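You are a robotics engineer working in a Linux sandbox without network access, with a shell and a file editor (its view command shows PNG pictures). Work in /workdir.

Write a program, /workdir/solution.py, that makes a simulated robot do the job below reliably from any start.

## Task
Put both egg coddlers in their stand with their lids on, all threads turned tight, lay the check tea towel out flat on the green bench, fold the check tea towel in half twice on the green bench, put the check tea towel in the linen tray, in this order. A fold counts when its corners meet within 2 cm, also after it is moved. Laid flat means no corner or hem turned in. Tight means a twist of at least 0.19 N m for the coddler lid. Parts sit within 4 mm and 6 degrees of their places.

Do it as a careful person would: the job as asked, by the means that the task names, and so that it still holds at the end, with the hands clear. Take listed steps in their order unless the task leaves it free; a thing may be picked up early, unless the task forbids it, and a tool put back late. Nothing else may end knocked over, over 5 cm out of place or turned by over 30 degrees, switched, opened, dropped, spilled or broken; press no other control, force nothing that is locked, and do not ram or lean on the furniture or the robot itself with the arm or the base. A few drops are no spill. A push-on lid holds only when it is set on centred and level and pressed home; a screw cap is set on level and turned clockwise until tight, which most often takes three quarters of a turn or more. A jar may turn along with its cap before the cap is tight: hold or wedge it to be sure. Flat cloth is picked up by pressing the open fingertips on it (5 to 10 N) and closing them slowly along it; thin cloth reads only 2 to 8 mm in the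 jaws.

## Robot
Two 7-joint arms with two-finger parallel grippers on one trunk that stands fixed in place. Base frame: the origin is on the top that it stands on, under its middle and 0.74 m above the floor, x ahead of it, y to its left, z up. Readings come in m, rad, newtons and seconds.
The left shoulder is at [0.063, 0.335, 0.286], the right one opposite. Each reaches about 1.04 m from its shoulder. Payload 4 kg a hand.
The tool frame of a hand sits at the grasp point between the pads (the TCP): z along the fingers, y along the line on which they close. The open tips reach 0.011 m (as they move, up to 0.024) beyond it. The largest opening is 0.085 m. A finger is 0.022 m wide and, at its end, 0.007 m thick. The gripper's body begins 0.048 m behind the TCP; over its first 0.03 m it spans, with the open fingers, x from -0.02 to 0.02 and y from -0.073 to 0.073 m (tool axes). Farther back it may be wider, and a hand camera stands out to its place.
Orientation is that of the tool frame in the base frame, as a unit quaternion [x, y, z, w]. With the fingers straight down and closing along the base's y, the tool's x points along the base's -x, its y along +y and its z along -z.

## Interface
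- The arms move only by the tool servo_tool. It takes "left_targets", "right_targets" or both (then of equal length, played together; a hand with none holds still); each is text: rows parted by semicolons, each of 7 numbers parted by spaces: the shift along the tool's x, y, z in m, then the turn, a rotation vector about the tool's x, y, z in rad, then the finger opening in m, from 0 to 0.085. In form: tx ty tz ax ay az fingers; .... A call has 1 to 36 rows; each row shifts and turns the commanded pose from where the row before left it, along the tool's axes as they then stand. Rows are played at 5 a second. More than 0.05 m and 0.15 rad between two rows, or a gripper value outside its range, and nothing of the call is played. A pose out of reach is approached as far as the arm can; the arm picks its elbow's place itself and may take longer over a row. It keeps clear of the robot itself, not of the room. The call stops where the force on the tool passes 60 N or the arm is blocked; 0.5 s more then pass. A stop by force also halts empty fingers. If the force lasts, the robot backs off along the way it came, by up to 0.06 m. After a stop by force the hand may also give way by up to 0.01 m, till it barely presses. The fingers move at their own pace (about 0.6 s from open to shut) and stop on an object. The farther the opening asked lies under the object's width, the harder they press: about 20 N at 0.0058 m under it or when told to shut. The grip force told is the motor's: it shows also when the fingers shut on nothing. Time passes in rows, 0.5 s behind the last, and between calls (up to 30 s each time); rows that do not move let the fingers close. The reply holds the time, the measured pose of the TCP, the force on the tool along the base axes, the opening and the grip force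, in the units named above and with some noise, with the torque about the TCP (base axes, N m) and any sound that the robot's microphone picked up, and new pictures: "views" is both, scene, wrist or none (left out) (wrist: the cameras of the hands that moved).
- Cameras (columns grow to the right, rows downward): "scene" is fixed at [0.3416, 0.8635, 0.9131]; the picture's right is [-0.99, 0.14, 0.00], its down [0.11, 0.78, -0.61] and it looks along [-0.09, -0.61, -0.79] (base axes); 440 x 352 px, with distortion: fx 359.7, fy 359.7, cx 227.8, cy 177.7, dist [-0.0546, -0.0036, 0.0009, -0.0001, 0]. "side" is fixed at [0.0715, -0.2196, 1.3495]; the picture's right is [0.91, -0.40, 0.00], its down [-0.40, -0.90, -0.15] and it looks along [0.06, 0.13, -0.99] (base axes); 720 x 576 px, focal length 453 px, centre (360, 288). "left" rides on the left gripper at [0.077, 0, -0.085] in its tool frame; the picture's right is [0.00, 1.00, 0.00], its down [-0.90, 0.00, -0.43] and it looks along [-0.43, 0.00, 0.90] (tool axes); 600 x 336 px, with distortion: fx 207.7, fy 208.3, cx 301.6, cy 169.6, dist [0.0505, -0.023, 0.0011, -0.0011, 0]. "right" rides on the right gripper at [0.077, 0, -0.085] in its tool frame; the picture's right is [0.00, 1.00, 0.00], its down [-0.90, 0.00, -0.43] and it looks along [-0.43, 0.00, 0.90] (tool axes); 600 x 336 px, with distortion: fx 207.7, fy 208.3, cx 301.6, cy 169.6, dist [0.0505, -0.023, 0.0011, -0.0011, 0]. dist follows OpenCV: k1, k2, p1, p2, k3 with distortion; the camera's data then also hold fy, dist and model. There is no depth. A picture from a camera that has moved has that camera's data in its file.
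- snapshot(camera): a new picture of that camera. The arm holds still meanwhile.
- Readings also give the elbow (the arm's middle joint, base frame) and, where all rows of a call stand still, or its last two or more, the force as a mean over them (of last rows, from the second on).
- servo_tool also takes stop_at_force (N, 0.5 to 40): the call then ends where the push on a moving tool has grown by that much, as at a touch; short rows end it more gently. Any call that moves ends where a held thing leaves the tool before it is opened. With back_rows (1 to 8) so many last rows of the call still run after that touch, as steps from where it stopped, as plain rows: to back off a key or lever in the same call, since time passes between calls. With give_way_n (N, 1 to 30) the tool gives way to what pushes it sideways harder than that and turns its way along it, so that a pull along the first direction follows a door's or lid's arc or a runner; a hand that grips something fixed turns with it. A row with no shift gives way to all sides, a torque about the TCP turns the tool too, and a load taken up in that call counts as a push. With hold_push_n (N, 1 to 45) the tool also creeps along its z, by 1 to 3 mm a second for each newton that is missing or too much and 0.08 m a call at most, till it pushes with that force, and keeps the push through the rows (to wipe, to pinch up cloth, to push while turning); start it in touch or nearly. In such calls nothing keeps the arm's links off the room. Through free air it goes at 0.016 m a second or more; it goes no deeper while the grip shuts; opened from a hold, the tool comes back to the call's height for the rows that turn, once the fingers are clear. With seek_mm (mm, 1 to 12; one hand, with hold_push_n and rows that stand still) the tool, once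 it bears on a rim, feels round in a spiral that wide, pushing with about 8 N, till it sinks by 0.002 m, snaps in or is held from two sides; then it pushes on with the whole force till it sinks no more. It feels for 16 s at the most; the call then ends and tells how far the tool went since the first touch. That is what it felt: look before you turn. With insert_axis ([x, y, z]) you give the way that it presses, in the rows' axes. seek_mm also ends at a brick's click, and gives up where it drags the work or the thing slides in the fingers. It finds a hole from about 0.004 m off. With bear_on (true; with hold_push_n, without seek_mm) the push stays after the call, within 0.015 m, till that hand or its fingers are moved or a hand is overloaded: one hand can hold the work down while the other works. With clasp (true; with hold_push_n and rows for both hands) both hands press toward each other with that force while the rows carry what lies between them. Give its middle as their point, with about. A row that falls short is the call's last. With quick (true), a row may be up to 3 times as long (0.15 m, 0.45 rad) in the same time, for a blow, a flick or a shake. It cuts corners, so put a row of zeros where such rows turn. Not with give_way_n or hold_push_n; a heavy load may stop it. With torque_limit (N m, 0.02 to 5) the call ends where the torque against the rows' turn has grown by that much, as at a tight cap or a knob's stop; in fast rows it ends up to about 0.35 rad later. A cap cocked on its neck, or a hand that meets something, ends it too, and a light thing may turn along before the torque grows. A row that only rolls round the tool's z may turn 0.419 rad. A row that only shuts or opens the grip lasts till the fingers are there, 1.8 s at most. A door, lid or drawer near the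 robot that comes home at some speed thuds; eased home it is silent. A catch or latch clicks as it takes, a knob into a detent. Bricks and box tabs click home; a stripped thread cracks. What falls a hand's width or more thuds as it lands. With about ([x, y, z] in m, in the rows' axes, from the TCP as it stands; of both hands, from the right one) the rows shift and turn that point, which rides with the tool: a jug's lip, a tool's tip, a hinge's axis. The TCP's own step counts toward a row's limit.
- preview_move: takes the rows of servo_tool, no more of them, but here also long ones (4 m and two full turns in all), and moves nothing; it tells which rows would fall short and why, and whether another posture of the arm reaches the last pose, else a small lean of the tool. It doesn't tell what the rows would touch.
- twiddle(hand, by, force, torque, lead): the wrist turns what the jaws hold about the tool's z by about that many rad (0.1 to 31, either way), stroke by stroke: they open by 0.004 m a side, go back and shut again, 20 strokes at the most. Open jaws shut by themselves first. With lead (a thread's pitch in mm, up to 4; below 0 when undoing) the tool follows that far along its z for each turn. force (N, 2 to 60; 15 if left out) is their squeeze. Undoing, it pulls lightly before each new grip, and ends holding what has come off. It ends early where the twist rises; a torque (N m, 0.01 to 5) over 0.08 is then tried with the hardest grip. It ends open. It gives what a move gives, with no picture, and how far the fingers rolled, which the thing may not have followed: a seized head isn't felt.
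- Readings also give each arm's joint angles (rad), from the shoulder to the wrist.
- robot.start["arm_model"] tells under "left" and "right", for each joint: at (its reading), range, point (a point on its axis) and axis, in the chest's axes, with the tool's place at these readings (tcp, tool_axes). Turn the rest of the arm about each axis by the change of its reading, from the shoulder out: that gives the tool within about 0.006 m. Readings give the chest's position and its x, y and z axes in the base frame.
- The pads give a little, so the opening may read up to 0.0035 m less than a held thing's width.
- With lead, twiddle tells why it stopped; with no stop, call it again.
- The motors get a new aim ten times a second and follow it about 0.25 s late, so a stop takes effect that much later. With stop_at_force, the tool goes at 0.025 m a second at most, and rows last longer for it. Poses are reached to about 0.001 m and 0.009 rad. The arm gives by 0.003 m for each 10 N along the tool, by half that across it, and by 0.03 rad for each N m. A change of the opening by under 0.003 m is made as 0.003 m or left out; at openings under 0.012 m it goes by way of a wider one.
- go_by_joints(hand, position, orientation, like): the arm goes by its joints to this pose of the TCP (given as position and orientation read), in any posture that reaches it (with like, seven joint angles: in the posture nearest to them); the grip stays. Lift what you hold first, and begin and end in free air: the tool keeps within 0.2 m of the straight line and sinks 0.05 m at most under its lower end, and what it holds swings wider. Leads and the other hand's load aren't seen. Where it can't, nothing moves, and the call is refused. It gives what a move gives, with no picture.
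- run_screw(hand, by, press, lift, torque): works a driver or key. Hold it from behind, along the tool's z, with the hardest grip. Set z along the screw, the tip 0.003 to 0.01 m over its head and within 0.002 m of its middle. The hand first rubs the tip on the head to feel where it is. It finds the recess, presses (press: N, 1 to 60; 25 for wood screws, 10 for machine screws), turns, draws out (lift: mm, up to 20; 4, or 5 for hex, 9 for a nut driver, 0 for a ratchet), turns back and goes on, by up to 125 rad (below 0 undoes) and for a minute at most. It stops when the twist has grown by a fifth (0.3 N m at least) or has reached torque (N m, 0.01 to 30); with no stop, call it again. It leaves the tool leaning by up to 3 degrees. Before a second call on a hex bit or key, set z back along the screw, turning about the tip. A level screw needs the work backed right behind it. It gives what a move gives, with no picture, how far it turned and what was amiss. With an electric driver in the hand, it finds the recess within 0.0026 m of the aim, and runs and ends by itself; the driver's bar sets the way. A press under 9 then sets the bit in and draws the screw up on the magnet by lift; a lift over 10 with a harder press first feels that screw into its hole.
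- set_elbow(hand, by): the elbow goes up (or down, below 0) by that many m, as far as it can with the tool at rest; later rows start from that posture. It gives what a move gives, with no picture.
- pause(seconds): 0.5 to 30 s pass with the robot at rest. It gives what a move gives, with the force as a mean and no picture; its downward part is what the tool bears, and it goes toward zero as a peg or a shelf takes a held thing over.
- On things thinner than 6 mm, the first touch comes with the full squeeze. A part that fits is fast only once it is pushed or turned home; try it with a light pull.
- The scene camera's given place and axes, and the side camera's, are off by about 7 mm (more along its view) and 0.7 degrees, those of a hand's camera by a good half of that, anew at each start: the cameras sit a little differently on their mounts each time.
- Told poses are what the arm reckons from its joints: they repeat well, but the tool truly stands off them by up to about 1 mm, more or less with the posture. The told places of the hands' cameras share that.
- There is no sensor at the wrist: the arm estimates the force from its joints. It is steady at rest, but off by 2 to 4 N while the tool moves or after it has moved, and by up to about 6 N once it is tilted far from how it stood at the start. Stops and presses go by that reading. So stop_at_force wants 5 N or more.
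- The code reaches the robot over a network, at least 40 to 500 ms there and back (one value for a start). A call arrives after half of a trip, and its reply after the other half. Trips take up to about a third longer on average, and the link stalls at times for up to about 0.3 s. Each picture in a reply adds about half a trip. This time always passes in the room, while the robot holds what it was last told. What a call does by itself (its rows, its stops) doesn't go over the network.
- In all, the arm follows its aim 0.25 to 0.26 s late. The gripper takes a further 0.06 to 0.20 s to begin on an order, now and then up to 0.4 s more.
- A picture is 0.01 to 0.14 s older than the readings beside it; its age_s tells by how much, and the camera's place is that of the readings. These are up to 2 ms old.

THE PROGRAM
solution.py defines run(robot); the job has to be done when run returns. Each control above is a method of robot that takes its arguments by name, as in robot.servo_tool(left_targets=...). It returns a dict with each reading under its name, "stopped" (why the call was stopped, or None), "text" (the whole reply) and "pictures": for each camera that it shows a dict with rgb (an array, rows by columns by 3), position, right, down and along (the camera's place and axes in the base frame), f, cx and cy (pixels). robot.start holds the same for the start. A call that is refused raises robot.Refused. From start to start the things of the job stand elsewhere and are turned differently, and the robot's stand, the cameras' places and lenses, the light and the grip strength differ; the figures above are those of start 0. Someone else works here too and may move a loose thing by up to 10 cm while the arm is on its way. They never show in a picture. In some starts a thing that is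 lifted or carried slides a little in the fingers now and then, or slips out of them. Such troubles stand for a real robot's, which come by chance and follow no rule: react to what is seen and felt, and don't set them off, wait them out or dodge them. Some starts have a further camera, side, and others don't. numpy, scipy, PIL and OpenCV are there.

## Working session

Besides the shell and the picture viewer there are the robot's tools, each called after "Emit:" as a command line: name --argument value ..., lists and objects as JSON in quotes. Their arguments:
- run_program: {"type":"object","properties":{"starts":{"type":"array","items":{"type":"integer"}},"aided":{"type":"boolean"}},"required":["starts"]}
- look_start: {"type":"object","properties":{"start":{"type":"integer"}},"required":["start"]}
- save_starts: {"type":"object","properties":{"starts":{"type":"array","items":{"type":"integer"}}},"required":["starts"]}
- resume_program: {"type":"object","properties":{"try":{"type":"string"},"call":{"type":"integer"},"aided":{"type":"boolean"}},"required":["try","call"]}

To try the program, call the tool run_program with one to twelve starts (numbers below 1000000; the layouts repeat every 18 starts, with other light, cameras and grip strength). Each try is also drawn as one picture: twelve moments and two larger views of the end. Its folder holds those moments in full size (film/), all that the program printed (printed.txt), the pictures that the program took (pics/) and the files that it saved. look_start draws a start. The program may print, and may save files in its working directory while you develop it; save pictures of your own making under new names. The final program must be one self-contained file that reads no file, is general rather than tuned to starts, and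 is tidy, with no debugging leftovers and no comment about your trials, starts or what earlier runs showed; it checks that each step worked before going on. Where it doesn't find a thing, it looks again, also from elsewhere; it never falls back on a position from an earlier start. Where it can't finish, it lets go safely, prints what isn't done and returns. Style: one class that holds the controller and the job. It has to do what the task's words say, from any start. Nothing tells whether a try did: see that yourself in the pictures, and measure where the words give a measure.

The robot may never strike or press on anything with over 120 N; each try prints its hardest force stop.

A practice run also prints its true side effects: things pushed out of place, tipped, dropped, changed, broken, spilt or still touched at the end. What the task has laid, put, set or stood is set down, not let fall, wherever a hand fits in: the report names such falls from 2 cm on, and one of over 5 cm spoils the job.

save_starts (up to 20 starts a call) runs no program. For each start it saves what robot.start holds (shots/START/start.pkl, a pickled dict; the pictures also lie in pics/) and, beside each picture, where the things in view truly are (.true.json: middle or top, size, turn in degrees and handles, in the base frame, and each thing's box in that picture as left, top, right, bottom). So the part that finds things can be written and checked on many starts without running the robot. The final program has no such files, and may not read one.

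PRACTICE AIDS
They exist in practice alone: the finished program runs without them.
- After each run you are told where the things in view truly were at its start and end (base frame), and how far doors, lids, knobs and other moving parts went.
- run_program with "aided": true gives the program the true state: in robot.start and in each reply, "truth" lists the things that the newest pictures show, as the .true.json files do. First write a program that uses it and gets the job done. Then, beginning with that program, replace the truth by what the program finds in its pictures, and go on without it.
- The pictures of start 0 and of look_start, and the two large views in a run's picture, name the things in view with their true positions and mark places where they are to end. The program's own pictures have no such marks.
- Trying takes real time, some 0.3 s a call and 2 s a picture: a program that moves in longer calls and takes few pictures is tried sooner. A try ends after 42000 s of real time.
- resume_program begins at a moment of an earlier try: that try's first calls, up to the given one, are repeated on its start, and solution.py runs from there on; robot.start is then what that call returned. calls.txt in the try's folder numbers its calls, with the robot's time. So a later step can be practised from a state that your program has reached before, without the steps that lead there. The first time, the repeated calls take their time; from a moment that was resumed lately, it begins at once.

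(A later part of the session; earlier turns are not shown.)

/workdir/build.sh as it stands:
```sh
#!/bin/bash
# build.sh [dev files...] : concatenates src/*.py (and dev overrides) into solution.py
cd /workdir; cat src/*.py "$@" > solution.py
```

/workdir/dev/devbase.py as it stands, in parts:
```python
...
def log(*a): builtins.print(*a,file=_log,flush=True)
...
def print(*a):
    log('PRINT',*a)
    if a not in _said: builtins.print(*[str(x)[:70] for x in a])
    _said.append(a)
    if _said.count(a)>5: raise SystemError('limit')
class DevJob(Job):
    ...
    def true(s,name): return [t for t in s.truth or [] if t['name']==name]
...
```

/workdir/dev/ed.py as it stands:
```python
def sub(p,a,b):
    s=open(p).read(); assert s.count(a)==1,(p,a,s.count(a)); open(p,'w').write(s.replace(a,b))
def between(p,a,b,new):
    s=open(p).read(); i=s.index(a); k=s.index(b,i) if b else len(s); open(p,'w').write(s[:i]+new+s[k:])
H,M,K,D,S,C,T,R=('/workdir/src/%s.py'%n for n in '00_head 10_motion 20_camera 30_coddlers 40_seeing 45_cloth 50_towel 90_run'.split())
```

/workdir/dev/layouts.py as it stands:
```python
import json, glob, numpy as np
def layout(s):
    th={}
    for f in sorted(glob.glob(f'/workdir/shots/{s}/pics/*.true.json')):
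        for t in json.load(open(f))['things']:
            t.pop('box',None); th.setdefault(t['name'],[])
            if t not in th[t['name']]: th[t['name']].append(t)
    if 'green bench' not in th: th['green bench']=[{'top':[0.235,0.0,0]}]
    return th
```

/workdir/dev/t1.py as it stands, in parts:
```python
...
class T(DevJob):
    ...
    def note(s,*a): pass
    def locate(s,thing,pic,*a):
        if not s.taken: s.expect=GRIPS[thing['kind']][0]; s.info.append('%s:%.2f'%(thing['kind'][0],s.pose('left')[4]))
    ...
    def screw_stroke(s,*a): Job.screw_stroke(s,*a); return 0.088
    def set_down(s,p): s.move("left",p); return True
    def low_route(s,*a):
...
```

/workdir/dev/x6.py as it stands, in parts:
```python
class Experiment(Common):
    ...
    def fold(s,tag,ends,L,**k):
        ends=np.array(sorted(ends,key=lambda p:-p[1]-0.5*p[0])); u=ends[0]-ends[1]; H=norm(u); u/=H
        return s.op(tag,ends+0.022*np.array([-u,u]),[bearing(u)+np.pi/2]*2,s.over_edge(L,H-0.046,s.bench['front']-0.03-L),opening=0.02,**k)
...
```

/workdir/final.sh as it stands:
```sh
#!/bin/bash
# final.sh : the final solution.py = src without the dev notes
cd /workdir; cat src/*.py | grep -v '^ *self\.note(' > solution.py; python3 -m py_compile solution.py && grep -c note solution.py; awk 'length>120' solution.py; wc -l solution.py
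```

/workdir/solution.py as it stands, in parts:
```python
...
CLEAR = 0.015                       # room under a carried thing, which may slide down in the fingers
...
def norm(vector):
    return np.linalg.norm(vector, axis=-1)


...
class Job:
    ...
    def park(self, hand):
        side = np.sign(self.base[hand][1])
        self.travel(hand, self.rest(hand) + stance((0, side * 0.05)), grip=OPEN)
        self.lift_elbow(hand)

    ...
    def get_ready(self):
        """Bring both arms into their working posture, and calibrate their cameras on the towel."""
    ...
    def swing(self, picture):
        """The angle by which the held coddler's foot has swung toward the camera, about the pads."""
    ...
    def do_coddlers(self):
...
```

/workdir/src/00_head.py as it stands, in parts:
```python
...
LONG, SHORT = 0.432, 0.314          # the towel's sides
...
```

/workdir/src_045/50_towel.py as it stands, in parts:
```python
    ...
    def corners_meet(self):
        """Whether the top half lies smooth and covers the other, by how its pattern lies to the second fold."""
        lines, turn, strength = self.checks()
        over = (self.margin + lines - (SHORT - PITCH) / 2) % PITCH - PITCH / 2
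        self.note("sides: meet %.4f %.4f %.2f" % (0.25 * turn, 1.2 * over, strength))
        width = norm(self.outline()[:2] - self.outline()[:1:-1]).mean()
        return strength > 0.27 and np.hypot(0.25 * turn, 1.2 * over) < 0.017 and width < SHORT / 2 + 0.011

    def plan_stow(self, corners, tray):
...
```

View /workdir/view/a.png

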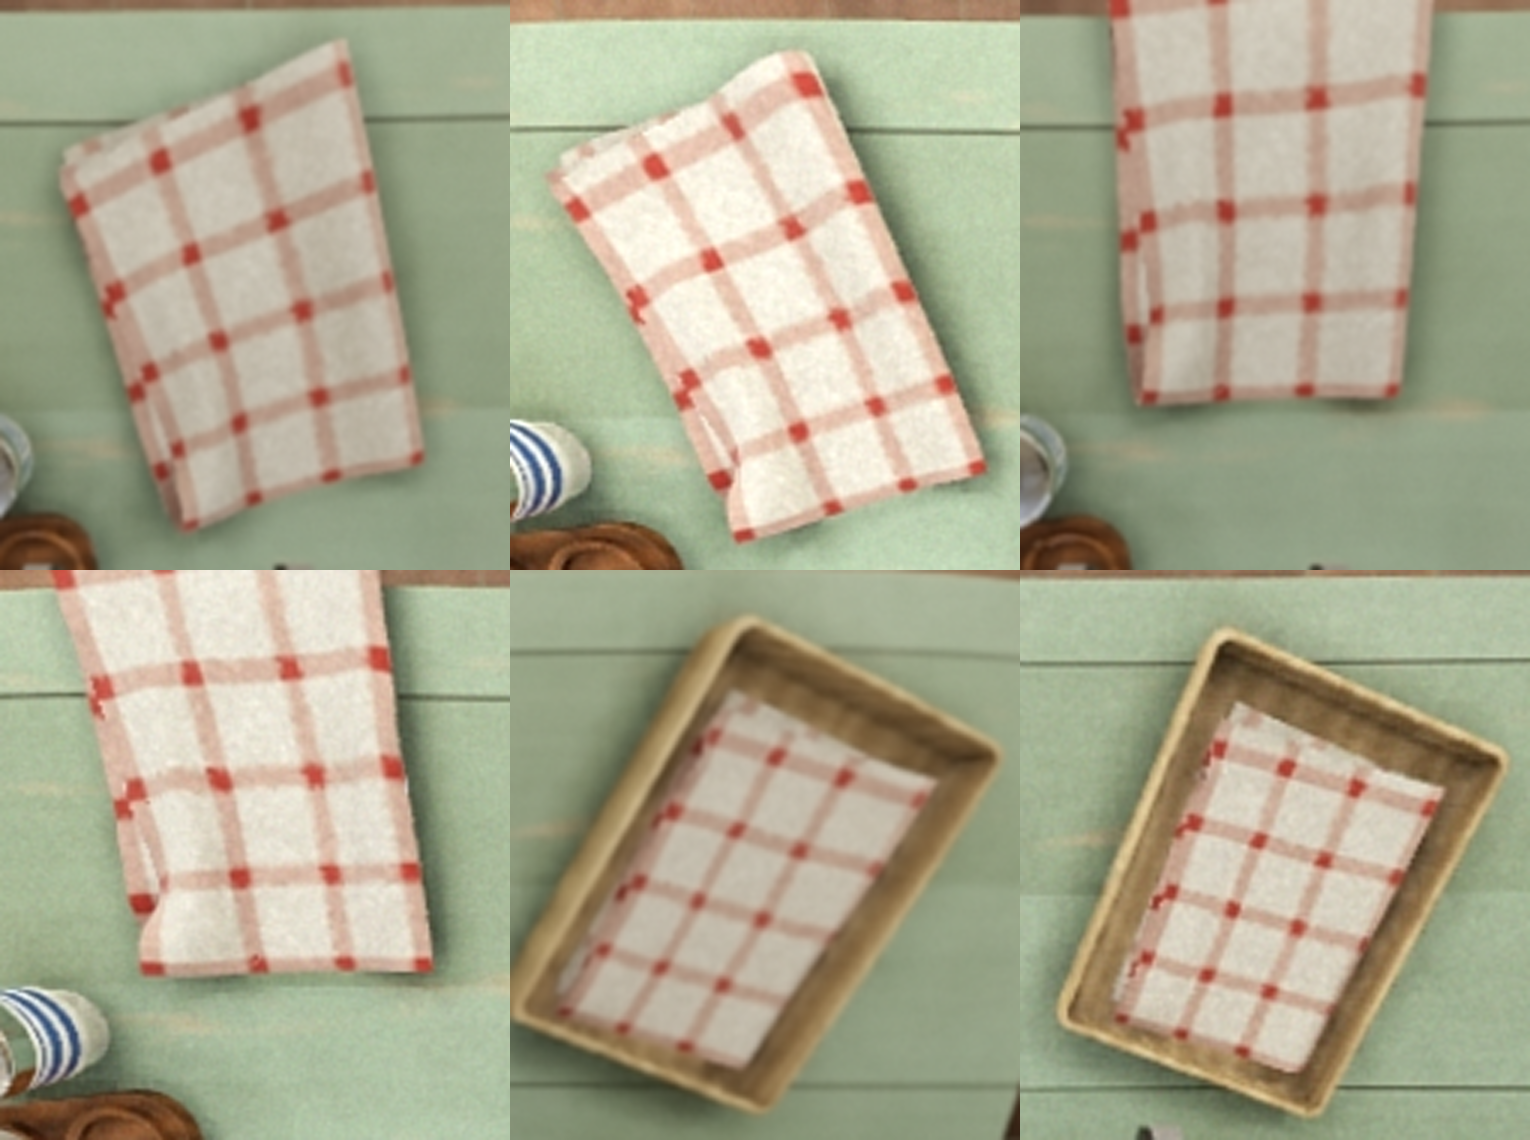

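```bash
cd /workdir; cat > /tmp/e.py <<'E'
exec(open('/workdir/dev/ed.py').read())
sub(T,'''        """Whether the top half lies smooth and covers the other, by how its pattern lies to the second fold."""
''','''        """Whether the top half lies smooth and covers the other, by how its pattern lies to the second fold.

        It may hardly fall short at the far end, where lifting the towel shifts it further.
        """
''')
sub(T,"        return strength > 0.27 and np.hypot(0.25 * turn, 1.2 * over) < 0.017 and width < SHORT / 2 + 0.011\n",
"""        return (strength > 0.27 and np.hypot(0.25 * turn, 1.2 * over) < 0.014 and turn > -0.037
                and width < SHORT / 2 + 0.011)
""")
E
python3 /tmp/e.py; ./build.sh dev/devbase.py; sed -i 's/def set_down(s,p): /def swing(s,p): return 0.0\n    def set_down(s,p,o): /' dev/t1.py; sed -i 's/^    def locate(s,thing,pic,\*a):/    def locate(s,thing,pic,*a):/' dev/t1.py
(timeout 400 python3 dev/t1.py 0 1 2 3 4 5 6 7 8 > /tmp/a.txt 2>&1 &  timeout 400 python3 dev/t1.py 9 10 11 12 13 14 15 16 17 > /tmp/b.txt 2>&1; wait); cat /tmp/a.txt /tmp/b.txt | cut -c1-260
```

```text
0 ok sim 271 cpu 7 U U cal5 U U cal5 sv5 l [60 0 0.11] c c c c:-0.45 [0 0 0.17] c:-0.45 l:-0.30 [60 0 0.12] c c c c:-0.30 [60 0 0.13] c:-0.30
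1 ok sim 289 cpu 6 U U cal5 U U cal5 sv5 l [60 0 0.11] c c c c [60 0 0.13] c j:-0.30 [0 0 0.14] l:-0.30 [60 0 0.12] c c c c [60 0 0.13] c
2 ok sim 295 cpu 4 U U cal5 U cal5 U sv5 l [60 0 0.11] c c c c [60 0 0.13] c j:-0.30 [0 0 0.07] l:0.35 [60 0 0.12] c c c c [60 0 0.13] c
3 ok sim 293 cpu 6 U U cal5 U U cal5 sv5 l [60 0 0.11] c c c c:-0.30 [60 0 0.13] c:-0.30 j [0 0 0.06] l [60 0 0.11] c c c U c [60 0 0.13] c
4 ok sim 313 cpu 6 U U U U cal5 U U cal4 sv5 l [60 0 0.11] c c c c:-0.30 [60 0 0.17] c:-0.30 j:-0.45 [0 0 0.07] l [60 0 0.11] U c c c c:-0.30 [60 0 0.13] c:-0.30
5 ok sim 298 cpu 5 U U cal5 U U cal5 sv5 l [60 0 0.11] c c c c [60 0 0.13] c U j:-0.30 [0 0 0.07] l [60 0 0.11] c c c U c [60 0 0.17] c
6 ok sim 291 cpu 5 U U cal5 cal5 U sv5 j [0 0 0.06] l [60 0 0.11] c c c U c [60 0 0.13] c j:-0.30 [0 0 0.07] l [60 0 0.11] c c c c [60 0 0.13] c
7 ok sim 317 cpu 4 U U cal5 U cal5 U sv5 l [60 0 0.11] c c c c [60 0 0.13] c U j:-0.30 [0 0 0.07] l [60 0 0.11] c c c U c [60 0 0.13] c
8 ok sim 290 cpu 5 U U cal5 cal5 U sv5 l [60 0 0.11] c c c c:-0.30 [60 0 0.13] c:-0.30 U j:-0.45 [0 0 0.07] l [60 0 0.11] U c c c c [60 0 0.13] c
9 ok sim 308 cpu 5 U U cal5 U cal5 U sv5 j [0 0 0.06] l [60 0 0.12] c c c c [60 0 0.13] c j:-0.30 [0 0 0.07] l:-0.30 [60 0 0.12] c c c U c [60 0 0.13] c
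10 ok sim 291 cpu 4 U U cal5 U U cal5 sv5 l [60 0 0.11] c c c c [60 0 0.13] c j:-0.30 [0 0 0.07] l [60 0 0.11] c c c U c [60 0 0.17] c
11 ok sim 302 cpu 5 U U cal5 U cal5 U sv5 j:-0.30 [0 0 0.07] l [60 0 0.11] c c c c [60 0 0.13] c j:-0.30 [0 0 0.07] l [60 0 0.11] c c c c [60 0 0.13] c
12 ok sim 269 cpu 4 U U U U cal4 U cal4 sv5 l [60 0 0.11] c c c c:-0.30 [60 0 0.13] c:-0.30 l:-0.30 [60 0 0.12] c c c c [60 0 0.13] c
13 ok sim 303 cpu 4 U U cal5 cal5 U sv5 j:-0.30 [0 0 0.07] l [60 0 0.11] c c U c c [60 0 0.13] c j:-0.30 [0 0 0.07] l:-0.30 [60 0 0.12] c U c c c [60 0 0.13] c
14 ok sim 314 cpu 4 U U cal5 U U cal4 sv5 l [60 0 0.11] U c c c c [60 0 0.13] c j:-0.30 [0 0 0.07] l [60 0 0.11] U c c U c c [60 0 0.13] c
15 ok sim 320 cpu 7 U U cal5 U U cal5 sv5 j [0 0 0.08] l [60 0 0.11] c c c c:-0.30 [60 0 0.13] c:-0.30 j:0.35 [0 0 0.07] l [60 0 0.11] c c c c:-0.30 [60 0 0.13] c:-0.30
16 ok sim 327 cpu 4 U U cal5 U cal5 U U sv5 l [60 0 0.11] c c c c [60 0 0.13] c U j:-0.30 [0 0 0.07] l [60 0 0.11] U c U c c c [60 0 0.13] c
17 ok sim 303 cpu 4 U U U U cal4 U cal4 sv5 l [60 0 0.11] c c c c [60 0 0.13] c U j:-0.30 [0 0 0.07] l [60 0 0.11] c U c c c [60 0 0.13] c
```

```bash
cd /workdir; python3 - <<'E'
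import sys; sys.path.insert(0,'dev')
from layouts import layout
c=layout(14)['coddler stand'][0]['centre'][:2]; print(c)
open('dev/q6.py','w').write('''
class Experiment(DevJob):
    def main(s):
        if norm(np.array(s.true('coddler stand')[0]['centre'][:2])-%s)<0.004: globals()['CLEAR']=0.008; log('old clearance')
        s.get_ready(); s.do_coddlers(); s.park('left')
_run=run
def run(robot):
    _run(robot); raise SystemError('partial test only')
'''%c)
E
./build.sh dev/devbase.py dev/q6.py; python3 -m py_compile solution.py
```

```text
[0.335, 0.437]
```

Emit:
run_program --starts '[1046,1047,1058,1023,342,346,347,350,351,354,358,359]' --aided true

```text
start 1046: the program crashed; ended at 396 s after 199 calls; force stops 0; side effects: none; picture: runs/047_start1046/film.png
truly, at the start (base frame, m): coddler stand middle [0.307, 0.481, 0.01], turned -20.0 degrees; egg coddler middle [0.391, 0.266, 0.029], turned -140.0 degrees; egg coddler middle [0.18, 0.189, 0.029], turned 110.0 degrees; coddler lid middle [0.157, 0.433, 0.018], turned 180.0 degrees; coddler lid middle [0.469, 0.365, 0.018], turned -25.0 degrees; check tea towel middle [0.323, 0.003, 0.02], its own corners [[0.321, 0.119, 0.005], [0.256, 0.06, 0.001], [0.232, -0.005, 0.001], [0.424, -0.074, 0.001]], 23% lying open; green bench top [0.185, 0.0, 0.0], turned 90.0 degrees; dry tray top [0.289, -0.333, 0.006], turned 91.0 degrees
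truly, at the end (base frame, m): coddler stand middle [0.307, 0.481, 0.01], turned -20.0 degrees; egg coddler middle [0.294, 0.446, 0.041], turned -6.0 degrees; egg coddler middle [0.319, 0.515, 0.041], turned -12.0 degrees; coddler lid middle [0.319, 0.515, 0.079], turned -122.0 degrees; coddler lid middle [0.294, 0.446, 0.079], turned 116.0 degrees; check tea towel middle [0.323, 0.003, 0.02], its own corners [[0.321, 0.119, 0.005], [0.256, 0.06, 0.001], [0.232, -0.005, 0.001], [0.424, -0.074, 0.001]], 23% lying open; green bench top [0.185, 0.0, 0.0], turned 90.0 degrees; dry tray top [0.289, -0.333, 0.006], turned 91.0 degrees; linen tray middle [0.289, -0.333, 0.015], turned 91.0 degrees
Trying again: the grip on the lid failed.
Traceback (most recent call last):
  File "solution.py", line 1993, in run
    _run(robot); raise SystemError('partial test only')
                 ^^^^^^^^^^^^^^^^^^^^^^^^^^^^^^^^^^^^^^
SystemError: partial test only

start 1047: the program crashed; ended at 390 s after 182 calls; force stops 0; side effects: none; picture: runs/047_start1047/film.png
truly, at the start (base frame, m): coddler stand middle [0.233, 0.194, 0.01], turned -174.0 degrees; egg coddler middle [0.306, 0.331, 0.029], turned 108.0 degrees; egg coddler middle [0.43, 0.091, 0.029], turned -15.0 degrees; coddler lid middle [0.303, 0.452, 0.018], turned -150.0 degrees; coddler lid middle [0.397, 0.296, 0.018], turned 34.0 degrees; check tea towel middle [0.267, -0.042, 0.018], its own corners [[0.324, 0.052, 0.013], [0.251, 0.08, 0.001], [0.256, 0.006, 0.039], [0.321, -0.195, 0.001]], 26% lying open; green bench top [0.185, -0.05, 0.0], turned 90.0 degrees; dry tray top [0.335, -0.372, 0.006], turned 68.0 degrees
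truly, at the end (base frame, m): coddler stand middle [0.233, 0.194, 0.01], turned -174.0 degrees; egg coddler middle [0.238, 0.159, 0.041], turned 171.0 degrees; egg coddler middle [0.229, 0.231, 0.041], turned 167.0 degrees; coddler lid middle [0.238, 0.159, 0.079], turned 88.0 degrees; coddler lid middle [0.229, 0.231, 0.079], turned -53.0 degrees; check tea towel middle [0.267, -0.042, 0.018], its own corners [[0.324, 0.052, 0.013], [0.251, 0.08, 0.001], [0.256, 0.006, 0.039], [0.321, -0.195, 0.001]], 26% lying open; green bench top [0.185, -0.05, 0.0], turned 90.0 degrees; dry tray top [0.335, -0.372, 0.006], turned 68.0 degrees; linen tray middle [0.335, -0.372, 0.015], turned 68.0 degrees
Traceback (most recent call last):
  File "solution.py", line 1993, in run
    _run(robot); raise SystemError('partial test only')
                 ^^^^^^^^^^^^^^^^^^^^^^^^^^^^^^^^^^^^^^
SystemError: partial test only

start 1058: the program crashed; ended at 617 s after 298 calls; force stops 0; side effects: none; picture: runs/047_start1058/film.png
truly, at the start (base frame, m): coddler stand middle [0.335, 0.437, 0.01], turned 76.0 degrees; egg coddler middle [0.257, 0.552, 0.029], turned 33.0 degrees; egg coddler middle [-0.009, 0.559, 0.029], turned -120.0 degrees; coddler lid middle [0.352, 0.695, 0.018], turned 175.0 degrees; coddler lid middle [0.083, 0.68, 0.018], turned 138.0 degrees; check tea towel middle [0.232, 0.213, 0.021], its own corners [[0.304, 0.303, 0.003], [0.213, 0.316, 0.001], [0.193, 0.248, 0.053], [0.327, 0.124, 0.002]], 25% lying open; green bench top [0.135, 0.2, 0.0], turned 90.0 degrees; dry tray top [0.244, -0.099, 0.006], turned 83.0 degrees; linen tray middle [0.244, -0.099, 0.015], turned 83.0 degrees
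truly, at the end (base frame, m): coddler stand middle [0.335, 0.437, 0.01], turned 76.0 degrees; egg coddler middle [0.299, 0.446, 0.041], turned -174.0 degrees; egg coddler middle [0.371, 0.428, 0.041], turned -11.0 degrees; coddler lid middle [0.299, 0.446, 0.079], turned -167.0 degrees; coddler lid middle [0.371, 0.428, 0.079], turned -123.0 degrees; check tea towel middle [0.232, 0.213, 0.021], its own corners [[0.304, 0.303, 0.003], [0.213, 0.316, 0.001], [0.193, 0.248, 0.053], [0.327, 0.124, 0.002]], 25% lying open; green bench top [0.135, 0.2, 0.0], turned 90.0 degrees; dry tray top [0.244, -0.099, 0.006], turned 83.0 degrees; linen tray middle [0.244, -0.099, 0.015], turned 83.0 degrees
Trying again: the coddler has swung in the fingers.
Traceback (most recent call last):
  File "solution.py", line 1993, in run
    _run(robot); raise SystemError('partial test only')
                 ^^^^^^^^^^^^^^^^^^^^^^^^^^^^^^^^^^^^^^
SystemError: partial test only

start 1023: the program crashed; ended at 383 s after 186 calls; force stops 0; side effects: none; picture: runs/047_start1023/film.png
truly, at the start (base frame, m): coddler stand middle [0.201, 0.205, 0.01], turned -16.0 degrees; egg coddler middle [0.208, 0.376, 0.029], turned -99.0 degrees; egg coddler middle [0.284, 0.479, 0.029], turned -91.0 degrees; coddler lid middle [0.332, 0.342, 0.018], turned -147.0 degrees; coddler lid middle [0.381, 0.459, 0.018], turned 8.0 degrees; check tea towel middle [0.324, -0.034, 0.02], its own corners [[0.315, 0.077, 0.012], [0.246, 0.032, 0.001], [0.254, -0.006, 0.001], [0.437, -0.108, 0.001]], 23% lying open; green bench top [0.235, 0.0, 0.0], turned 90.0 degrees; dry tray top [0.287, -0.413, 0.006], turned 97.0 degrees
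truly, at the end (base frame, m): coddler stand middle [0.201, 0.205, 0.01], turned -16.0 degrees; egg coddler middle [0.19, 0.17, 0.041], turned 160.0 degrees; egg coddler middle [0.211, 0.24, 0.041], turned 158.0 degrees; coddler lid middle [0.211, 0.24, 0.079], turned -7.0 degrees; coddler lid middle [0.19, 0.17, 0.079], turned -168.0 degrees; check tea towel middle [0.324, -0.034, 0.02], its own corners [[0.315, 0.077, 0.012], [0.246, 0.032, 0.001], [0.254, -0.006, 0.001], [0.437, -0.108, 0.001]], 23% lying open; green bench top [0.235, 0.0, 0.0], turned 90.0 degrees; dry tray top [0.287, -0.413, 0.006], turned 97.0 degrees; linen tray middle [0.287, -0.413, 0.015], turned 97.0 degrees
Traceback (most recent call last):
  File "solution.py", line 1993, in run
    _run(robot); raise SystemError('partial test only')
                 ^^^^^^^^^^^^^^^^^^^^^^^^^^^^^^^^^^^^^^
SystemError: partial test only

start 342: the program crashed; ended at 319 s after 163 calls; force stops 0; side effects: none; picture: runs/047_start342/film.png
truly, at the start (base frame, m): coddler stand middle [0.172, 0.228, 0.01], turned -160.0 degrees; egg coddler middle [0.439, 0.31, 0.029], turned 176.0 degrees; egg coddler middle [0.455, 0.396, 0.029], turned 30.0 degrees; coddler lid middle [0.254, 0.41, 0.018], turned -158.0 degrees; coddler lid middle [0.309, 0.297, 0.018], turned 40.0 degrees; check tea towel middle [0.302, -0.044, 0.018], its own corners [[0.331, 0.069, 0.003], [0.247, 0.047, 0.001], [0.262, 0.001, 0.034], [0.377, -0.112, 0.001]], 24% lying open; green bench top [0.235, -0.05, 0.0], turned 90.0 degrees; dry tray top [0.339, -0.406, 0.006], turned 116.0 degrees
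truly, at the end (base frame, m): coddler stand middle [0.172, 0.228, 0.01], turned -160.0 degrees; egg coddler middle [0.185, 0.192, 0.041], turned 170.0 degrees; egg coddler middle [0.161, 0.26, 0.041], turned -10.0 degrees; coddler lid middle [0.185, 0.192, 0.079], turned 16.0 degrees; coddler lid middle [0.161, 0.26, 0.079], turned 0.0 degrees; check tea towel middle [0.302, -0.044, 0.018], its own corners [[0.331, 0.069, 0.003], [0.247, 0.047, 0.001], [0.262, 0.001, 0.034], [0.377, -0.112, 0.001]], 24% lying open; green bench top [0.235, -0.05, 0.0], turned 90.0 degrees; dry tray top [0.339, -0.406, 0.006], turned 116.0 degrees; linen tray middle [0.339, -0.406, 0.015], turned 116.0 degrees
Traceback (most recent call last):
  File "solution.py", line 1993, in run
    _run(robot); raise SystemError('partial test only')
                 ^^^^^^^^^^^^^^^^^^^^^^^^^^^^^^^^^^^^^^
SystemError: partial test only

start 346: the program crashed; ended at 489 s after 234 calls; force stops 0; side effects: none; picture: runs/047_start346/film.png
truly, at the start (base frame, m): coddler stand middle [0.195, 0.207, 0.01], turned -172.0 degrees; egg coddler middle [0.18, 0.351, 0.029], turned 177.0 degrees; egg coddler middle [0.37, 0.184, 0.029], turned -168.0 degrees; coddler lid middle [0.342, 0.434, 0.018], turned -128.0 degrees; coddler lid middle [0.432, 0.357, 0.018], turned -94.0 degrees; check tea towel middle [0.278, -0.114, 0.018], its own corners [[0.336, -0.007, 0.002], [0.25, 0.0, 0.001], [0.272, -0.075, 0.041], [0.369, -0.23, 0.001]], 26% lying open; green bench top [0.185, -0.05, 0.0], turned 90.0 degrees; dry tray top [0.335, -0.413, 0.006], turned 78.0 degrees
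truly, at the end (base frame, m): coddler stand middle [0.195, 0.207, 0.01], turned -172.0 degrees; egg coddler middle [0.2, 0.171, 0.041], turned 147.0 degrees; egg coddler middle [0.19, 0.244, 0.041], turned 140.0 degrees; coddler lid middle [0.2, 0.171, 0.079], turned 127.0 degrees; coddler lid middle [0.19, 0.244, 0.079], turned 50.0 degrees; check tea towel middle [0.278, -0.114, 0.018], its own corners [[0.336, -0.007, 0.002], [0.25, 0.0, 0.001], [0.272, -0.075, 0.041], [0.369, -0.23, 0.001]], 26% lying open; green bench top [0.185, -0.05, 0.0], turned 90.0 degrees; dry tray top [0.335, -0.413, 0.006], turned 78.0 degrees; linen tray middle [0.335, -0.413, 0.015], turned 78.0 degrees
Trying again: the grip on the coddler failed.
Traceback (most recent call last):
  File "solution.py", line 1993, in run
    _run(robot); raise SystemError('partial test only')
                 ^^^^^^^^^^^^^^^^^^^^^^^^^^^^^^^^^^^^^^
SystemError: partial test only

start 347: the program crashed; ended at 336 s after 176 calls; force stops 0; side effects: none; picture: runs/047_start347/film.png
truly, at the start (base frame, m): coddler stand middle [0.173, 0.091, 0.01], turned -104.0 degrees; egg coddler middle [0.389, 0.238, 0.029], turned 61.0 degrees; egg coddler middle [0.228, 0.263, 0.029], turned 68.0 degrees; coddler lid middle [0.454, 0.36, 0.018], turned 57.0 degrees; coddler lid middle [0.311, 0.5, 0.018], turned -93.0 degrees; check tea towel middle [0.309, -0.007, 0.02], its own corners [[0.371, 0.093, 0.003], [0.292, 0.107, 0.001], [0.278, 0.037, 0.049], [0.388, -0.133, 0.001]], 26% lying open; green bench top [0.235, 0.0, 0.0], turned 90.0 degrees; dry tray top [0.399, -0.305, 0.006], turned 78.0 degrees; linen tray middle [0.399, -0.305, 0.015], turned 78.0 degrees
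truly, at the end (base frame, m): coddler stand middle [0.173, 0.091, 0.01], turned -104.0 degrees; egg coddler middle [0.137, 0.099, 0.041], turned 171.0 degrees; egg coddler middle [0.208, 0.082, 0.041], turned -148.0 degrees; coddler lid middle [0.137, 0.099, 0.079], turned 16.0 degrees; coddler lid middle [0.208, 0.082, 0.079], turned -175.0 degrees; check tea towel middle [0.309, -0.007, 0.02], its own corners [[0.371, 0.093, 0.003], [0.292, 0.107, 0.001], [0.278, 0.037, 0.049], [0.388, -0.133, 0.001]], 26% lying open; green bench top [0.235, 0.0, 0.0], turned 90.0 degrees; dry tray top [0.399, -0.305, 0.006], turned 78.0 degrees; linen tray middle [0.399, -0.305, 0.015], turned 78.0 degrees
Traceback (most recent call last):
  File "solution.py", line 1993, in run
    _run(robot); raise SystemError('partial test only')
                 ^^^^^^^^^^^^^^^^^^^^^^^^^^^^^^^^^^^^^^
SystemError: partial test only

start 350: the program crashed; ended at 728 s after 316 calls; force stops 0; side effects: none; picture: runs/047_start350/film.png
truly, at the start (base frame, m): coddler stand middle [0.251, 0.275, 0.01], turned -127.0 degrees; egg coddler middle [0.326, 0.482, 0.029], turned 47.0 degrees; egg coddler middle [0.178, 0.399, 0.029], turned -104.0 degrees; coddler lid middle [0.496, 0.233, 0.018], turned -57.0 degrees; coddler lid middle [0.399, 0.378, 0.018], turned 52.0 degrees; check tea towel middle [0.371, 0.056, 0.017], its own corners [[0.386, 0.178, 0.003], [0.307, 0.142, 0.001], [0.237, 0.003, 0.003], [0.506, -0.045, 0.001]], 31% lying open; green bench top [0.235, 0.05, 0.0], turned 90.0 degrees; dry tray top [0.313, -0.266, 0.006], turned 75.0 degrees; linen tray middle [0.313, -0.266, 0.015], turned 75.0 degrees
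truly, at the end (base frame, m): coddler stand middle [0.251, 0.275, 0.01], turned -127.0 degrees; egg coddler middle [0.223, 0.297, 0.041], turned -163.0 degrees; egg coddler middle [0.382, 0.49, 0.027], turned 86.0 degrees; coddler lid middle [0.42, 0.491, 0.029], turned -85.0 degrees; coddler lid middle [0.223, 0.297, 0.079], turned 37.0 degrees; check tea towel middle [0.371, 0.056, 0.017], its own corners [[0.386, 0.178, 0.003], [0.307, 0.142, 0.001], [0.237, 0.003, 0.003], [0.506, -0.045, 0.001]], 31% lying open; green bench top [0.235, 0.05, 0.0], turned 90.0 degrees; dry tray top [0.313, -0.266, 0.006], turned 75.0 degrees; linen tray middle [0.313, -0.266, 0.015], turned 75.0 degrees
Trying again: the coddler slipped out of the fingers.
Trying again: some of the things cannot be found.
FAILED : raise SystemError('limit')
                         ^^^^^^^^^^^^^^^^^^^^^^^^^^
SystemError: limit

Traceback (most recent call last):
  File "solution.py", line 1993, in run
    _run(robot); raise SystemError('partial test only')
                 ^^^^^^^^^^^^^^^^^^^^^^^^^^^^^^^^^^^^^^
SystemError: partial test only

start 351: the program crashed; ended at 437 s after 213 calls; force stops 0; side effects: none; picture: runs/047_start351/film.png
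truly, at the start (base frame, m): coddler stand middle [0.445, 0.294, 0.01], turned -162.0 degrees; egg coddler middle [0.21, 0.293, 0.029], turned 111.0 degrees; egg coddler middle [0.315, 0.312, 0.029], turned -66.0 degrees; coddler lid middle [0.388, 0.481, 0.018], turned -75.0 degrees; coddler lid middle [0.205, 0.513, 0.018], turned -36.0 degrees; check tea towel middle [0.325, 0.011, 0.02], its own corners [[0.392, 0.099, 0.005], [0.311, 0.126, 0.001], [0.293, 0.044, 0.052], [0.392, -0.085, 0.001]], 25% lying open; green bench top [0.235, 0.0, 0.0], turned 90.0 degrees; dry tray top [0.378, -0.295, 0.006], turned 89.0 degrees; linen tray middle [0.378, -0.295, 0.015], turned 89.0 degrees
truly, at the end (base frame, m): coddler stand middle [0.445, 0.294, 0.01], turned -162.0 degrees; egg coddler middle [0.456, 0.259, 0.041], turned 57.0 degrees; egg coddler middle [0.433, 0.329, 0.041], turned 118.0 degrees; coddler lid middle [0.433, 0.329, 0.079], turned 52.0 degrees; coddler lid middle [0.456, 0.259, 0.079], turned 30.0 degrees; check tea towel middle [0.325, 0.011, 0.02], its own corners [[0.392, 0.099, 0.005], [0.311, 0.126, 0.001], [0.293, 0.044, 0.052], [0.392, -0.085, 0.001]], 25% lying open; green bench top [0.235, 0.0, 0.0], turned 90.0 degrees; dry tray top [0.378, -0.295, 0.006], turned 89.0 degrees; linen tray middle [0.378, -0.295, 0.015], turned 89.0 degrees
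Trying again: the grip on the lid failed.
Traceback (most recent call last):
  File "solution.py", line 1993, in run
    _run(robot); raise SystemError('partial test only')
                 ^^^^^^^^^^^^^^^^^^^^^^^^^^^^^^^^^^^^^^
SystemError: partial test only

start 354: the program crashed; ended at 450 s after 244 calls; force stops 0; side effects: none; picture: runs/047_start354/film.png
truly, at the start (base frame, m): coddler stand middle [0.24, 0.231, 0.01], turned -18.0 degrees; egg coddler middle [0.433, 0.48, 0.029], turned -126.0 degrees; egg coddler middle [0.379, 0.114, 0.029], turned 21.0 degrees; coddler lid middle [0.26, 0.405, 0.018], turned 23.0 degrees; coddler lid middle [0.424, 0.349, 0.018], turned -114.0 degrees; check tea towel middle [0.25, -0.127, 0.02], its own corners [[0.326, -0.031, 0.006], [0.238, -0.015, 0.001], [0.239, -0.071, 0.037], [0.311, -0.23, 0.002]], 23% lying open; green bench top [0.185, -0.05, 0.0], turned 90.0 degrees; dry tray top [0.341, -0.342, 0.006], turned 93.0 degrees; linen tray middle [0.341, -0.342, 0.015], turned 93.0 degrees
truly, at the end (base frame, m): coddler stand middle [0.241, 0.234, 0.01], turned -17.0 degrees; egg coddler middle [0.252, 0.27, 0.041], turned 51.0 degrees; egg coddler middle [0.23, 0.201, 0.041], turned -44.0 degrees; coddler lid middle [0.23, 0.201, 0.079], turned 93.0 degrees; coddler lid middle [0.252, 0.27, 0.079], turned -117.0 degrees; check tea towel middle [0.25, -0.127, 0.02], its own corners [[0.326, -0.031, 0.006], [0.238, -0.015, 0.001], [0.239, -0.071, 0.037], [0.311, -0.23, 0.002]], 23% lying open; green bench top [0.185, -0.05, 0.0], turned 90.0 degrees; dry tray top [0.341, -0.342, 0.006], turned 93.0 degrees; linen tray middle [0.341, -0.342, 0.015], turned 93.0 degrees
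Trying again: the coddler slipped out of the fingers.
Traceback (most recent call last):
  File "solution.py", line 1993, in run
    _run(robot); raise SystemError('partial test only')
                 ^^^^^^^^^^^^^^^^^^^^^^^^^^^^^^^^^^^^^^
SystemError: partial test only

start 358: the program crashed; ended at 387 s after 179 calls; force stops 0; side effects: none; picture: runs/047_start358/film.png
truly, at the start (base frame, m): coddler stand middle [0.036, 0.636, 0.01], turned 49.0 degrees; egg coddler middle [0.408, 0.57, 0.029], turned 75.0 degrees; egg coddler middle [0.185, 0.419, 0.029], turned -87.0 degrees; coddler lid middle [0.262, 0.625, 0.018], turned -167.0 degrees; coddler lid middle [0.358, 0.682, 0.018], turned 110.0 degrees; check tea towel middle [0.259, 0.111, 0.019], its own corners [[0.323, 0.209, 0.006], [0.238, 0.219, 0.001], [0.253, 0.127, 0.056], [0.334, -0.029, 0.001]], 27% lying open; green bench top [0.135, 0.2, 0.0], turned 90.0 degrees; dry tray top [0.294, -0.182, 0.006], turned 97.0 degrees; linen tray middle [0.294, -0.182, 0.015], turned 97.0 degrees
truly, at the end (base frame, m): coddler stand middle [0.036, 0.636, 0.01], turned 49.0 degrees; egg coddler middle [0.064, 0.612, 0.041], turned -114.0 degrees; egg coddler middle [0.008, 0.66, 0.041], turned 77.0 degrees; coddler lid middle [0.008, 0.66, 0.079], turned 178.0 degrees; coddler lid middle [0.064, 0.612, 0.079], turned -49.0 degrees; check tea towel middle [0.259, 0.111, 0.019], its own corners [[0.323, 0.209, 0.006], [0.238, 0.219, 0.001], [0.253, 0.127, 0.056], [0.334, -0.029, 0.001]], 27% lying open; green bench top [0.135, 0.2, 0.0], turned 90.0 degrees; dry tray top [0.294, -0.182, 0.006], turned 97.0 degrees; linen tray middle [0.294, -0.182, 0.015], turned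 97.0 degrees
Traceback (most recent call last):
  File "solution.py", line 1993, in run
    _run(robot); raise SystemError('partial test only')
                 ^^^^^^^^^^^^^^^^^^^^^^^^^^^^^^^^^^^^^^
SystemError: partial test only

start 359: the program crashed; ended at 342 s after 181 calls; force stops 0; side effects: none; picture: runs/047_start359/film.png
truly, at the start (base frame, m): coddler stand middle [0.174, 0.094, 0.01], turned -15.0 degrees; egg coddler middle [0.281, 0.302, 0.029], turned 160.0 degrees; egg coddler middle [0.331, 0.101, 0.029], turned -116.0 degrees; coddler lid middle [0.447, 0.333, 0.018], turned -4.0 degrees; coddler lid middle [0.426, 0.22, 0.018], turned 43.0 degrees; check tea towel middle [0.247, -0.13, 0.02], its own corners [[0.242, -0.021, 0.008], [0.184, -0.094, 0.001], [0.213, -0.094, 0.031], [0.368, -0.195, 0.001]], 23% lying open; green bench top [0.185, -0.05, 0.0], turned 90.0 degrees; dry tray top [0.299, -0.41, 0.006], turned 58.0 degrees
truly, at the end (base frame, m): coddler stand middle [0.174, 0.094, 0.01], turned -15.0 degrees; egg coddler middle [0.164, 0.058, 0.041], turned -142.0 degrees; egg coddler middle [0.182, 0.13, 0.041], turned -13.0 degrees; coddler lid middle [0.164, 0.058, 0.079], turned 173.0 degrees; coddler lid middle [0.182, 0.13, 0.079], turned -20.0 degrees; check tea towel middle [0.247, -0.13, 0.02], its own corners [[0.242, -0.021, 0.008], [0.184, -0.094, 0.001], [0.213, -0.094, 0.031], [0.368, -0.195, 0.001]], 23% lying open; green bench top [0.185, -0.05, 0.0], turned 90.0 degrees; dry tray top [0.299, -0.41, 0.006], turned 58.0 degrees; linen tray middle [0.299, -0.41, 0.015], turned 58.0 degrees
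Traceback (most recent call last):
  File "solution.py", line 1993, in run
    _run(robot); raise SystemError('partial test only')
                 ^^^^^^^^^^^^^^^^^^^^^^^^^^^^^^^^^^^^^^
SystemError: partial test only
```

```bash
cd /workdir; ./final.sh; for d in runs/047_*; do echo "== $d"; grep -h "swing\|off the well\|PRINT\|old clear\|Error\|rim \|narrowed 0.00[1-9]\|narrowed 0.000[5-9]" $d/log.txt | sed -E 's/\[ ?[-0-9. ]+\] gap.*jar/jar/' | cut -c1-150; done
```

```text
0
1907 solution.py
== runs/047_start1023
[50] 117s swing 0.00 jar [0.44, 0.36, 0.029] 0 lid [0.441, 0.419, 0.09] tilt 0 rel 342
[53] 122s rim 0.0043 jar [0.44, 0.36, 0.029] 0 lid [0.44, 0.359, 0.076] tilt 4 rel 345
[102] 226s swing -0.05 jar [0.169, 0.281, 0.064] 0 lid [0.169, 0.281, 0.102] tilt 0 rel 166
[109] 235s off the well 0.0020 jar [0.211, 0.24, 0.041] 0 lid [0.211, 0.24, 0.079] tilt 0 rel 165
[127] 266s swing 0.00 jar [0.36, 0.361, 0.029] 0 lid [0.39, 0.308, 0.091] tilt 0 rel 148
[178] 371s swing 0.00 jar [0.132, 0.185, 0.064] 1 lid [0.132, 0.186, 0.102] tilt 1 rel 328
[185] 380s off the well 0.0016 jar [0.19, 0.17, 0.041] 0 lid [0.19, 0.17, 0.079] tilt 0 rel 328
== runs/047_start1046
PRINT Trying again: the grip on the lid failed.
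[61] 133s swing 0.00 jar [0.391, 0.266, 0.029] 0 lid [0.374, 0.323, 0.092] tilt 4 rel 55
[64] 137s rim 0.0052 jar [0.391, 0.266, 0.029] 0 lid [0.39, 0.263, 0.075] tilt 6 rel 56
[113] 236s swing 0.00 jar [0.31, 0.506, 0.064] 1 lid [0.309, 0.506, 0.101] tilt 1 rel 238
[120] 244s off the well 0.0010 jar [0.294, 0.446, 0.041] 0 lid [0.294, 0.446, 0.079] tilt 0 rel 238
[138] 279s swing 0.00 jar [0.179, 0.041, 0.029] 0 lid [0.138, -0.002, 0.092] tilt 0 rel 289
[190] 382s swing 0.00 jar [0.287, 0.565, 0.064] 0 lid [0.287, 0.565, 0.102] tilt 0 rel 109
[197] 390s off the well 0.0008 jar [0.319, 0.515, 0.041] 0 lid [0.319, 0.515, 0.079] tilt 0 rel 110
== runs/047_start1047
[44] 106s swing 0.00 jar [0.43, 0.091, 0.029] 0 lid [0.372, 0.091, 0.091] tilt 0 rel 41
[95] 214s swing -0.05 jar [0.213, 0.287, 0.064] 1 lid [0.212, 0.287, 0.101] tilt 1 rel 219
[102] 223s off the well 0.0008 jar [0.229, 0.231, 0.041] 0 lid [0.229, 0.231, 0.079] tilt 0 rel 220
[121] 259s swing 0.00 jar [0.359, 0.341, 0.029] 0 lid [0.411, 0.37, 0.091] tilt 0 rel 263
[173] 372s swing -0.05 jar [0.295, 0.176, 0.063] 0 lid [0.295, 0.176, 0.101] tilt 0 rel 83
[180] 381s off the well 0.0013 jar [0.238, 0.159, 0.041] 0 lid [0.238, 0.159, 0.079] tilt 0 rel 83
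== runs/047_start1058
old clearance
[38] 85s swing 0.00 jar [0.257, 0.552, 0.029] 0 lid [0.296, 0.511, 0.085] tilt 1 rel 174
[41] 89s rim 0.0046 jar [0.256, 0.552, 0.035] 3 lid [0.255, 0.553, 0.075] tilt 3 rel 173
[91] 188s swing -0.05 jar [0.269, 0.499, 0.058] 0 lid [0.269, 0.499, 0.095] tilt 0 rel 353
[98] 196s off the well 0.0010 jar [0.299, 0.446, 0.041] 0 lid [0.299, 0.446, 0.079] tilt 0 rel 353
[116] 228s swing 0.00 jar [0.181, 0.62, 0.029] 0 lid [0.232, 0.65, 0.084] tilt 0 rel 342
[170] 359s swing -0.60 jar [0.367, 0.518, 0.056] 32 lid [0.369, 0.498, 0.088] tilt 32 rel 117
PRINT Trying again: the coddler has swung in the fingers.
[230] 482s swing -0.55 jar [0.367, 0.515, 0.056] 30 lid [0.369, 0.497, 0.088] tilt 30 rel 117
PRINT Trying again: the coddler has swung in the fingers.
[290] 605s swing -0.05 jar [0.37, 0.488, 0.056] 1 lid [0.37, 0.488, 0.094] tilt 1 rel 112
[297] 613s off the well 0.0015 jar [0.371, 0.428, 0.041] 0 lid [0.371, 0.428, 0.079] tilt 0 rel 112
== runs/047_start342
[39] 89s swing 0.00 jar [0.455, 0.396, 0.029] 0 lid [0.404, 0.427, 0.091] tilt 1 rel 169
[90] 192s swing 0.05 jar [0.161, 0.261, 0.062] 1 lid [0.16, 0.261, 0.1] tilt 1 rel 350
[97] 199s off the well 0.0031 jar [0.161, 0.26, 0.041] 0 lid [0.161, 0.26, 0.079] tilt 0 rel 350
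[104] 211s swing 0.00 jar [0.439, 0.31, 0.029] 0 lid [0.383, 0.294, 0.089] tilt 0 rel 334
[155] 309s swing -0.05 jar [0.126, 0.178, 0.065] 1 lid [0.126, 0.178, 0.102] tilt 1 rel 154
[162] 316s off the well 0.0023 jar [0.185, 0.192, 0.041] 0 lid [0.185, 0.192, 0.079] tilt 0 rel 154
== runs/047_start346
[41] 95s swing 0.00 jar [0.37, 0.184, 0.029] 0 lid [0.385, 0.126, 0.091] tilt 0 rel 271
PRINT Trying again: the grip on the coddler failed.
[150] 325s swing -0.05 jar [0.191, 0.304, 0.101] 1 lid [0.191, 0.304, 0.139] tilt 1 rel 90
[157] 335s off the well 0.0005 jar [0.19, 0.244, 0.041] 0 lid [0.19, 0.244, 0.079] tilt 0 rel 90
[175] 368s swing 0.00 jar [0.359, 0.32, 0.029] 0 lid [0.39, 0.268, 0.091] tilt 0 rel 200
[226] 477s swing 0.00 jar [0.14, 0.172, 0.064] 1 lid [0.139, 0.172, 0.102] tilt 1 rel 20
[233] 486s off the well 0.0016 jar [0.2, 0.171, 0.041] 0 lid [0.2, 0.171, 0.079] tilt 0 rel 20
== runs/047_start347
[40] 85s swing 0.00 jar [0.389, 0.238, 0.029] 0 lid [0.42, 0.184, 0.092] tilt 0 rel 335
[91] 183s swing -0.05 jar [0.19, 0.128, 0.064] 1 lid [0.19, 0.128, 0.102] tilt 1 rel 155
[98] 191s off the well 0.0011 jar [0.137, 0.099, 0.041] 0 lid [0.137, 0.099, 0.079] tilt 0 rel 155
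[116] 224s swing 0.00 jar [0.339, 0.22, 0.029] 0 lid [0.324, 0.278, 0.091] tilt 0 rel 208
[168] 324s swing -0.05 jar [0.236, 0.134, 0.064] 0 lid [0.236, 0.134, 0.102] tilt 0 rel 27
[175] 332s off the well 0.0007 jar [0.208, 0.082, 0.041] 0 lid [0.208, 0.082, 0.079] tilt 0 rel 27
== runs/047_start350
[40] 106s swing 0.00 jar [0.326, 0.482, 0.029] 0 lid [0.34, 0.426, 0.09] tilt 0 rel 341
[91] 219s swing 0.00 jar [0.171, 0.327, 0.063] 1 lid [0.17, 0.327, 0.101] tilt 1 rel 160
[98] 228s off the well 0.0028 jar [0.223, 0.297, 0.041] 0 lid [0.223, 0.297, 0.079] tilt 0 rel 160
[116] 263s swing 0.00 jar [0.32, 0.48, 0.029] 0 lid [0.336, 0.422, 0.09] tilt 0 rel 237
[119] 269s rim 0.0024 jar [0.32, 0.48, 0.029] 0 lid [0.319, 0.482, 0.072] tilt 7 rel 236
PRINT Trying again: the coddler slipped out of the fingers.
PRINT Trying again: some of the things cannot be found.
PRINT Trying again: some of the things cannot be found.
PRINT Trying again: some of the things cannot be found.
PRINT Trying again: some of the things cannot be found.
PRINT Trying again: some of the things cannot be found.
PRINT Trying again: some of the things cannot be found.
    raise RuntimeError("some of the things cannot be found")
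RuntimeError: some of the things cannot be found
    if _said.count(a)>5: raise SystemError('limit')
SystemError: limit
== runs/047_start351
PRINT Trying again: the grip on the lid failed.
[75] 168s swing 0.00 jar [0.34, 0.22, 0.029] 0 lid [0.371, 0.168, 0.089] tilt 0 rel 246
[78] 173s rim 0.0055 jar [0.34, 0.22, 0.029] 0 lid [0.34, 0.222, 0.075] tilt 4 rel 245
[129] 280s swing 0.00 jar [0.42, 0.387, 0.063] 1 lid [0.419, 0.386, 0.101] tilt 1 rel 66
[136] 288s off the well 0.0006 jar [0.433, 0.329, 0.041] 0 lid [0.433, 0.329, 0.079] tilt 0 rel 65
[154] 321s swing 0.00 jar [0.34, 0.221, 0.029] 0 lid [0.28, 0.235, 0.091] tilt 0 rel 208
[205] 425s swing 0.00 jar [0.412, 0.217, 0.063] 0 lid [0.413, 0.217, 0.101] tilt 0 rel 28
[212] 434s off the well 0.0010 jar [0.456, 0.259, 0.041] 0 lid [0.456, 0.259, 0.079] tilt 0 rel 27
== runs/047_start354
[40] 88s swing 0.00 jar [0.433, 0.48, 0.029] 0 lid [0.436, 0.423, 0.09] tilt 0 rel 348
[43] 92s rim 0.0053 jar [0.433, 0.48, 0.029] 0 lid [0.435, 0.483, 0.075] tilt 1 rel 348
[46] 96s rim 0.0047 jar [0.433, 0.48, 0.029] 0 lid [0.435, 0.486, 0.075] tilt 4 rel 348
[49] 100s rim 0.0043 jar [0.434, 0.48, 0.034] 2 lid [0.435, 0.48, 0.075] tilt 2 rel 348
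[98] 193s swing -0.05 jar [0.193, 0.297, 0.063] 0 lid [0.193, 0.298, 0.1] tilt 0 rel 168
[105] 200s off the well 0.0020 jar [0.251, 0.268, 0.041] 0 lid [0.251, 0.268, 0.079] tilt 0 rel 168
[112] 212s swing 0.00 jar [0.379, 0.114, 0.029] 0 lid [0.324, 0.143, 0.091] tilt 0 rel 43
[115] 216s rim 0.0049 jar [0.379, 0.114, 0.029] 0 lid [0.382, 0.113, 0.075] tilt 2 rel 43
PRINT Trying again: the coddler slipped out of the fingers.
[221] 418s swing 0.05 jar [0.18, 0.228, 0.064] 1 lid [0.18, 0.229, 0.102] tilt 1 rel 223
[224] 422s rim 0.0058 jar [0.232, 0.201, 0.048] 2 lid [0.233, 0.202, 0.085] tilt 2 rel 222
[227] 426s rim 0.0075 jar [0.235, 0.202, 0.049] 1 lid [0.236, 0.203, 0.087] tilt 1 rel 222
[230] 429s rim 0.0073 jar [0.23, 0.205, 0.049] 1 lid [0.231, 0.205, 0.087] tilt 1 rel 223
[233] 433s rim 0.0072 jar [0.233, 0.207, 0.049] 1 lid [0.234, 0.207, 0.087] tilt 1 rel 222
[236] 437s rim 0.0043 jar [0.231, 0.201, 0.046] 1 lid [0.232, 0.201, 0.084] tilt 1 rel 223
[241] 442s off the well 0.0055 jar [0.23, 0.201, 0.041] 0 lid [0.23, 0.201, 0.079] tilt 0 rel 223
== runs/047_start358
[42] 99s swing 0.00 jar [0.408, 0.57, 0.029] 0 lid [0.378, 0.622, 0.09] tilt 1 rel 114
[45] 105s rim 0.0046 jar [0.408, 0.57, 0.034] 2 lid [0.408, 0.569, 0.075] tilt 2 rel 115
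[94] 215s swing 0.00 jar [0.018, 0.655, 0.065] 0 lid [0.018, 0.655, 0.103] tilt 0 rel 295
[101] 224s off the well 0.0005 jar [0.064, 0.612, 0.041] 0 lid [0.064, 0.612, 0.079] tilt 0 rel 295
[119] 258s swing 0.00 jar [0.32, 0.48, 0.029] 0 lid [0.319, 0.539, 0.089] tilt 0 rel 80
[170] 370s swing 0.00 jar [-0.022, 0.709, 0.064] 1 lid [-0.022, 0.708, 0.101] tilt 1 rel 260
[177] 380s off the well 0.0009 jar [0.008, 0.66, 0.041] 0 lid [0.008, 0.66, 0.079] tilt 0 rel 259
== runs/047_start359
[39] 86s swing 0.00 jar [0.331, 0.101, 0.029] 0 lid [0.347, 0.042, 0.091] tilt 3 rel 186
[42] 91s rim 0.0062 jar [0.331, 0.101, 0.029] 0 lid [0.331, 0.104, 0.077] tilt 3 rel 186
[45] 94s rim 0.0064 jar [0.331, 0.101, 0.029] 0 lid [0.329, 0.107, 0.077] tilt 3 rel 186
[96] 190s swing -0.05 jar [0.24, 0.144, 0.064] 1 lid [0.24, 0.143, 0.101] tilt 1 rel 6
[103] 198s off the well 0.0009 jar [0.182, 0.13, 0.041] 0 lid [0.182, 0.13, 0.079] tilt 0 rel 7
[121] 226s swing 0.00 jar [0.36, 0.28, 0.029] 0 lid [0.39, 0.332, 0.091] tilt 0 rel 224
[124] 230s rim 0.0043 jar [0.36, 0.28, 0.029] 0 lid [0.36, 0.277, 0.075] tilt 5 rel 225
[173] 328s swing -0.05 jar [0.226, 0.06, 0.065] 1 lid [0.227, 0.059, 0.102] tilt 1 rel 45
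[180] 336s off the well 0.0015 jar [0.164, 0.058, 0.041] 0 lid [0.164, 0.058, 0.079] tilt 0 rel 45
```

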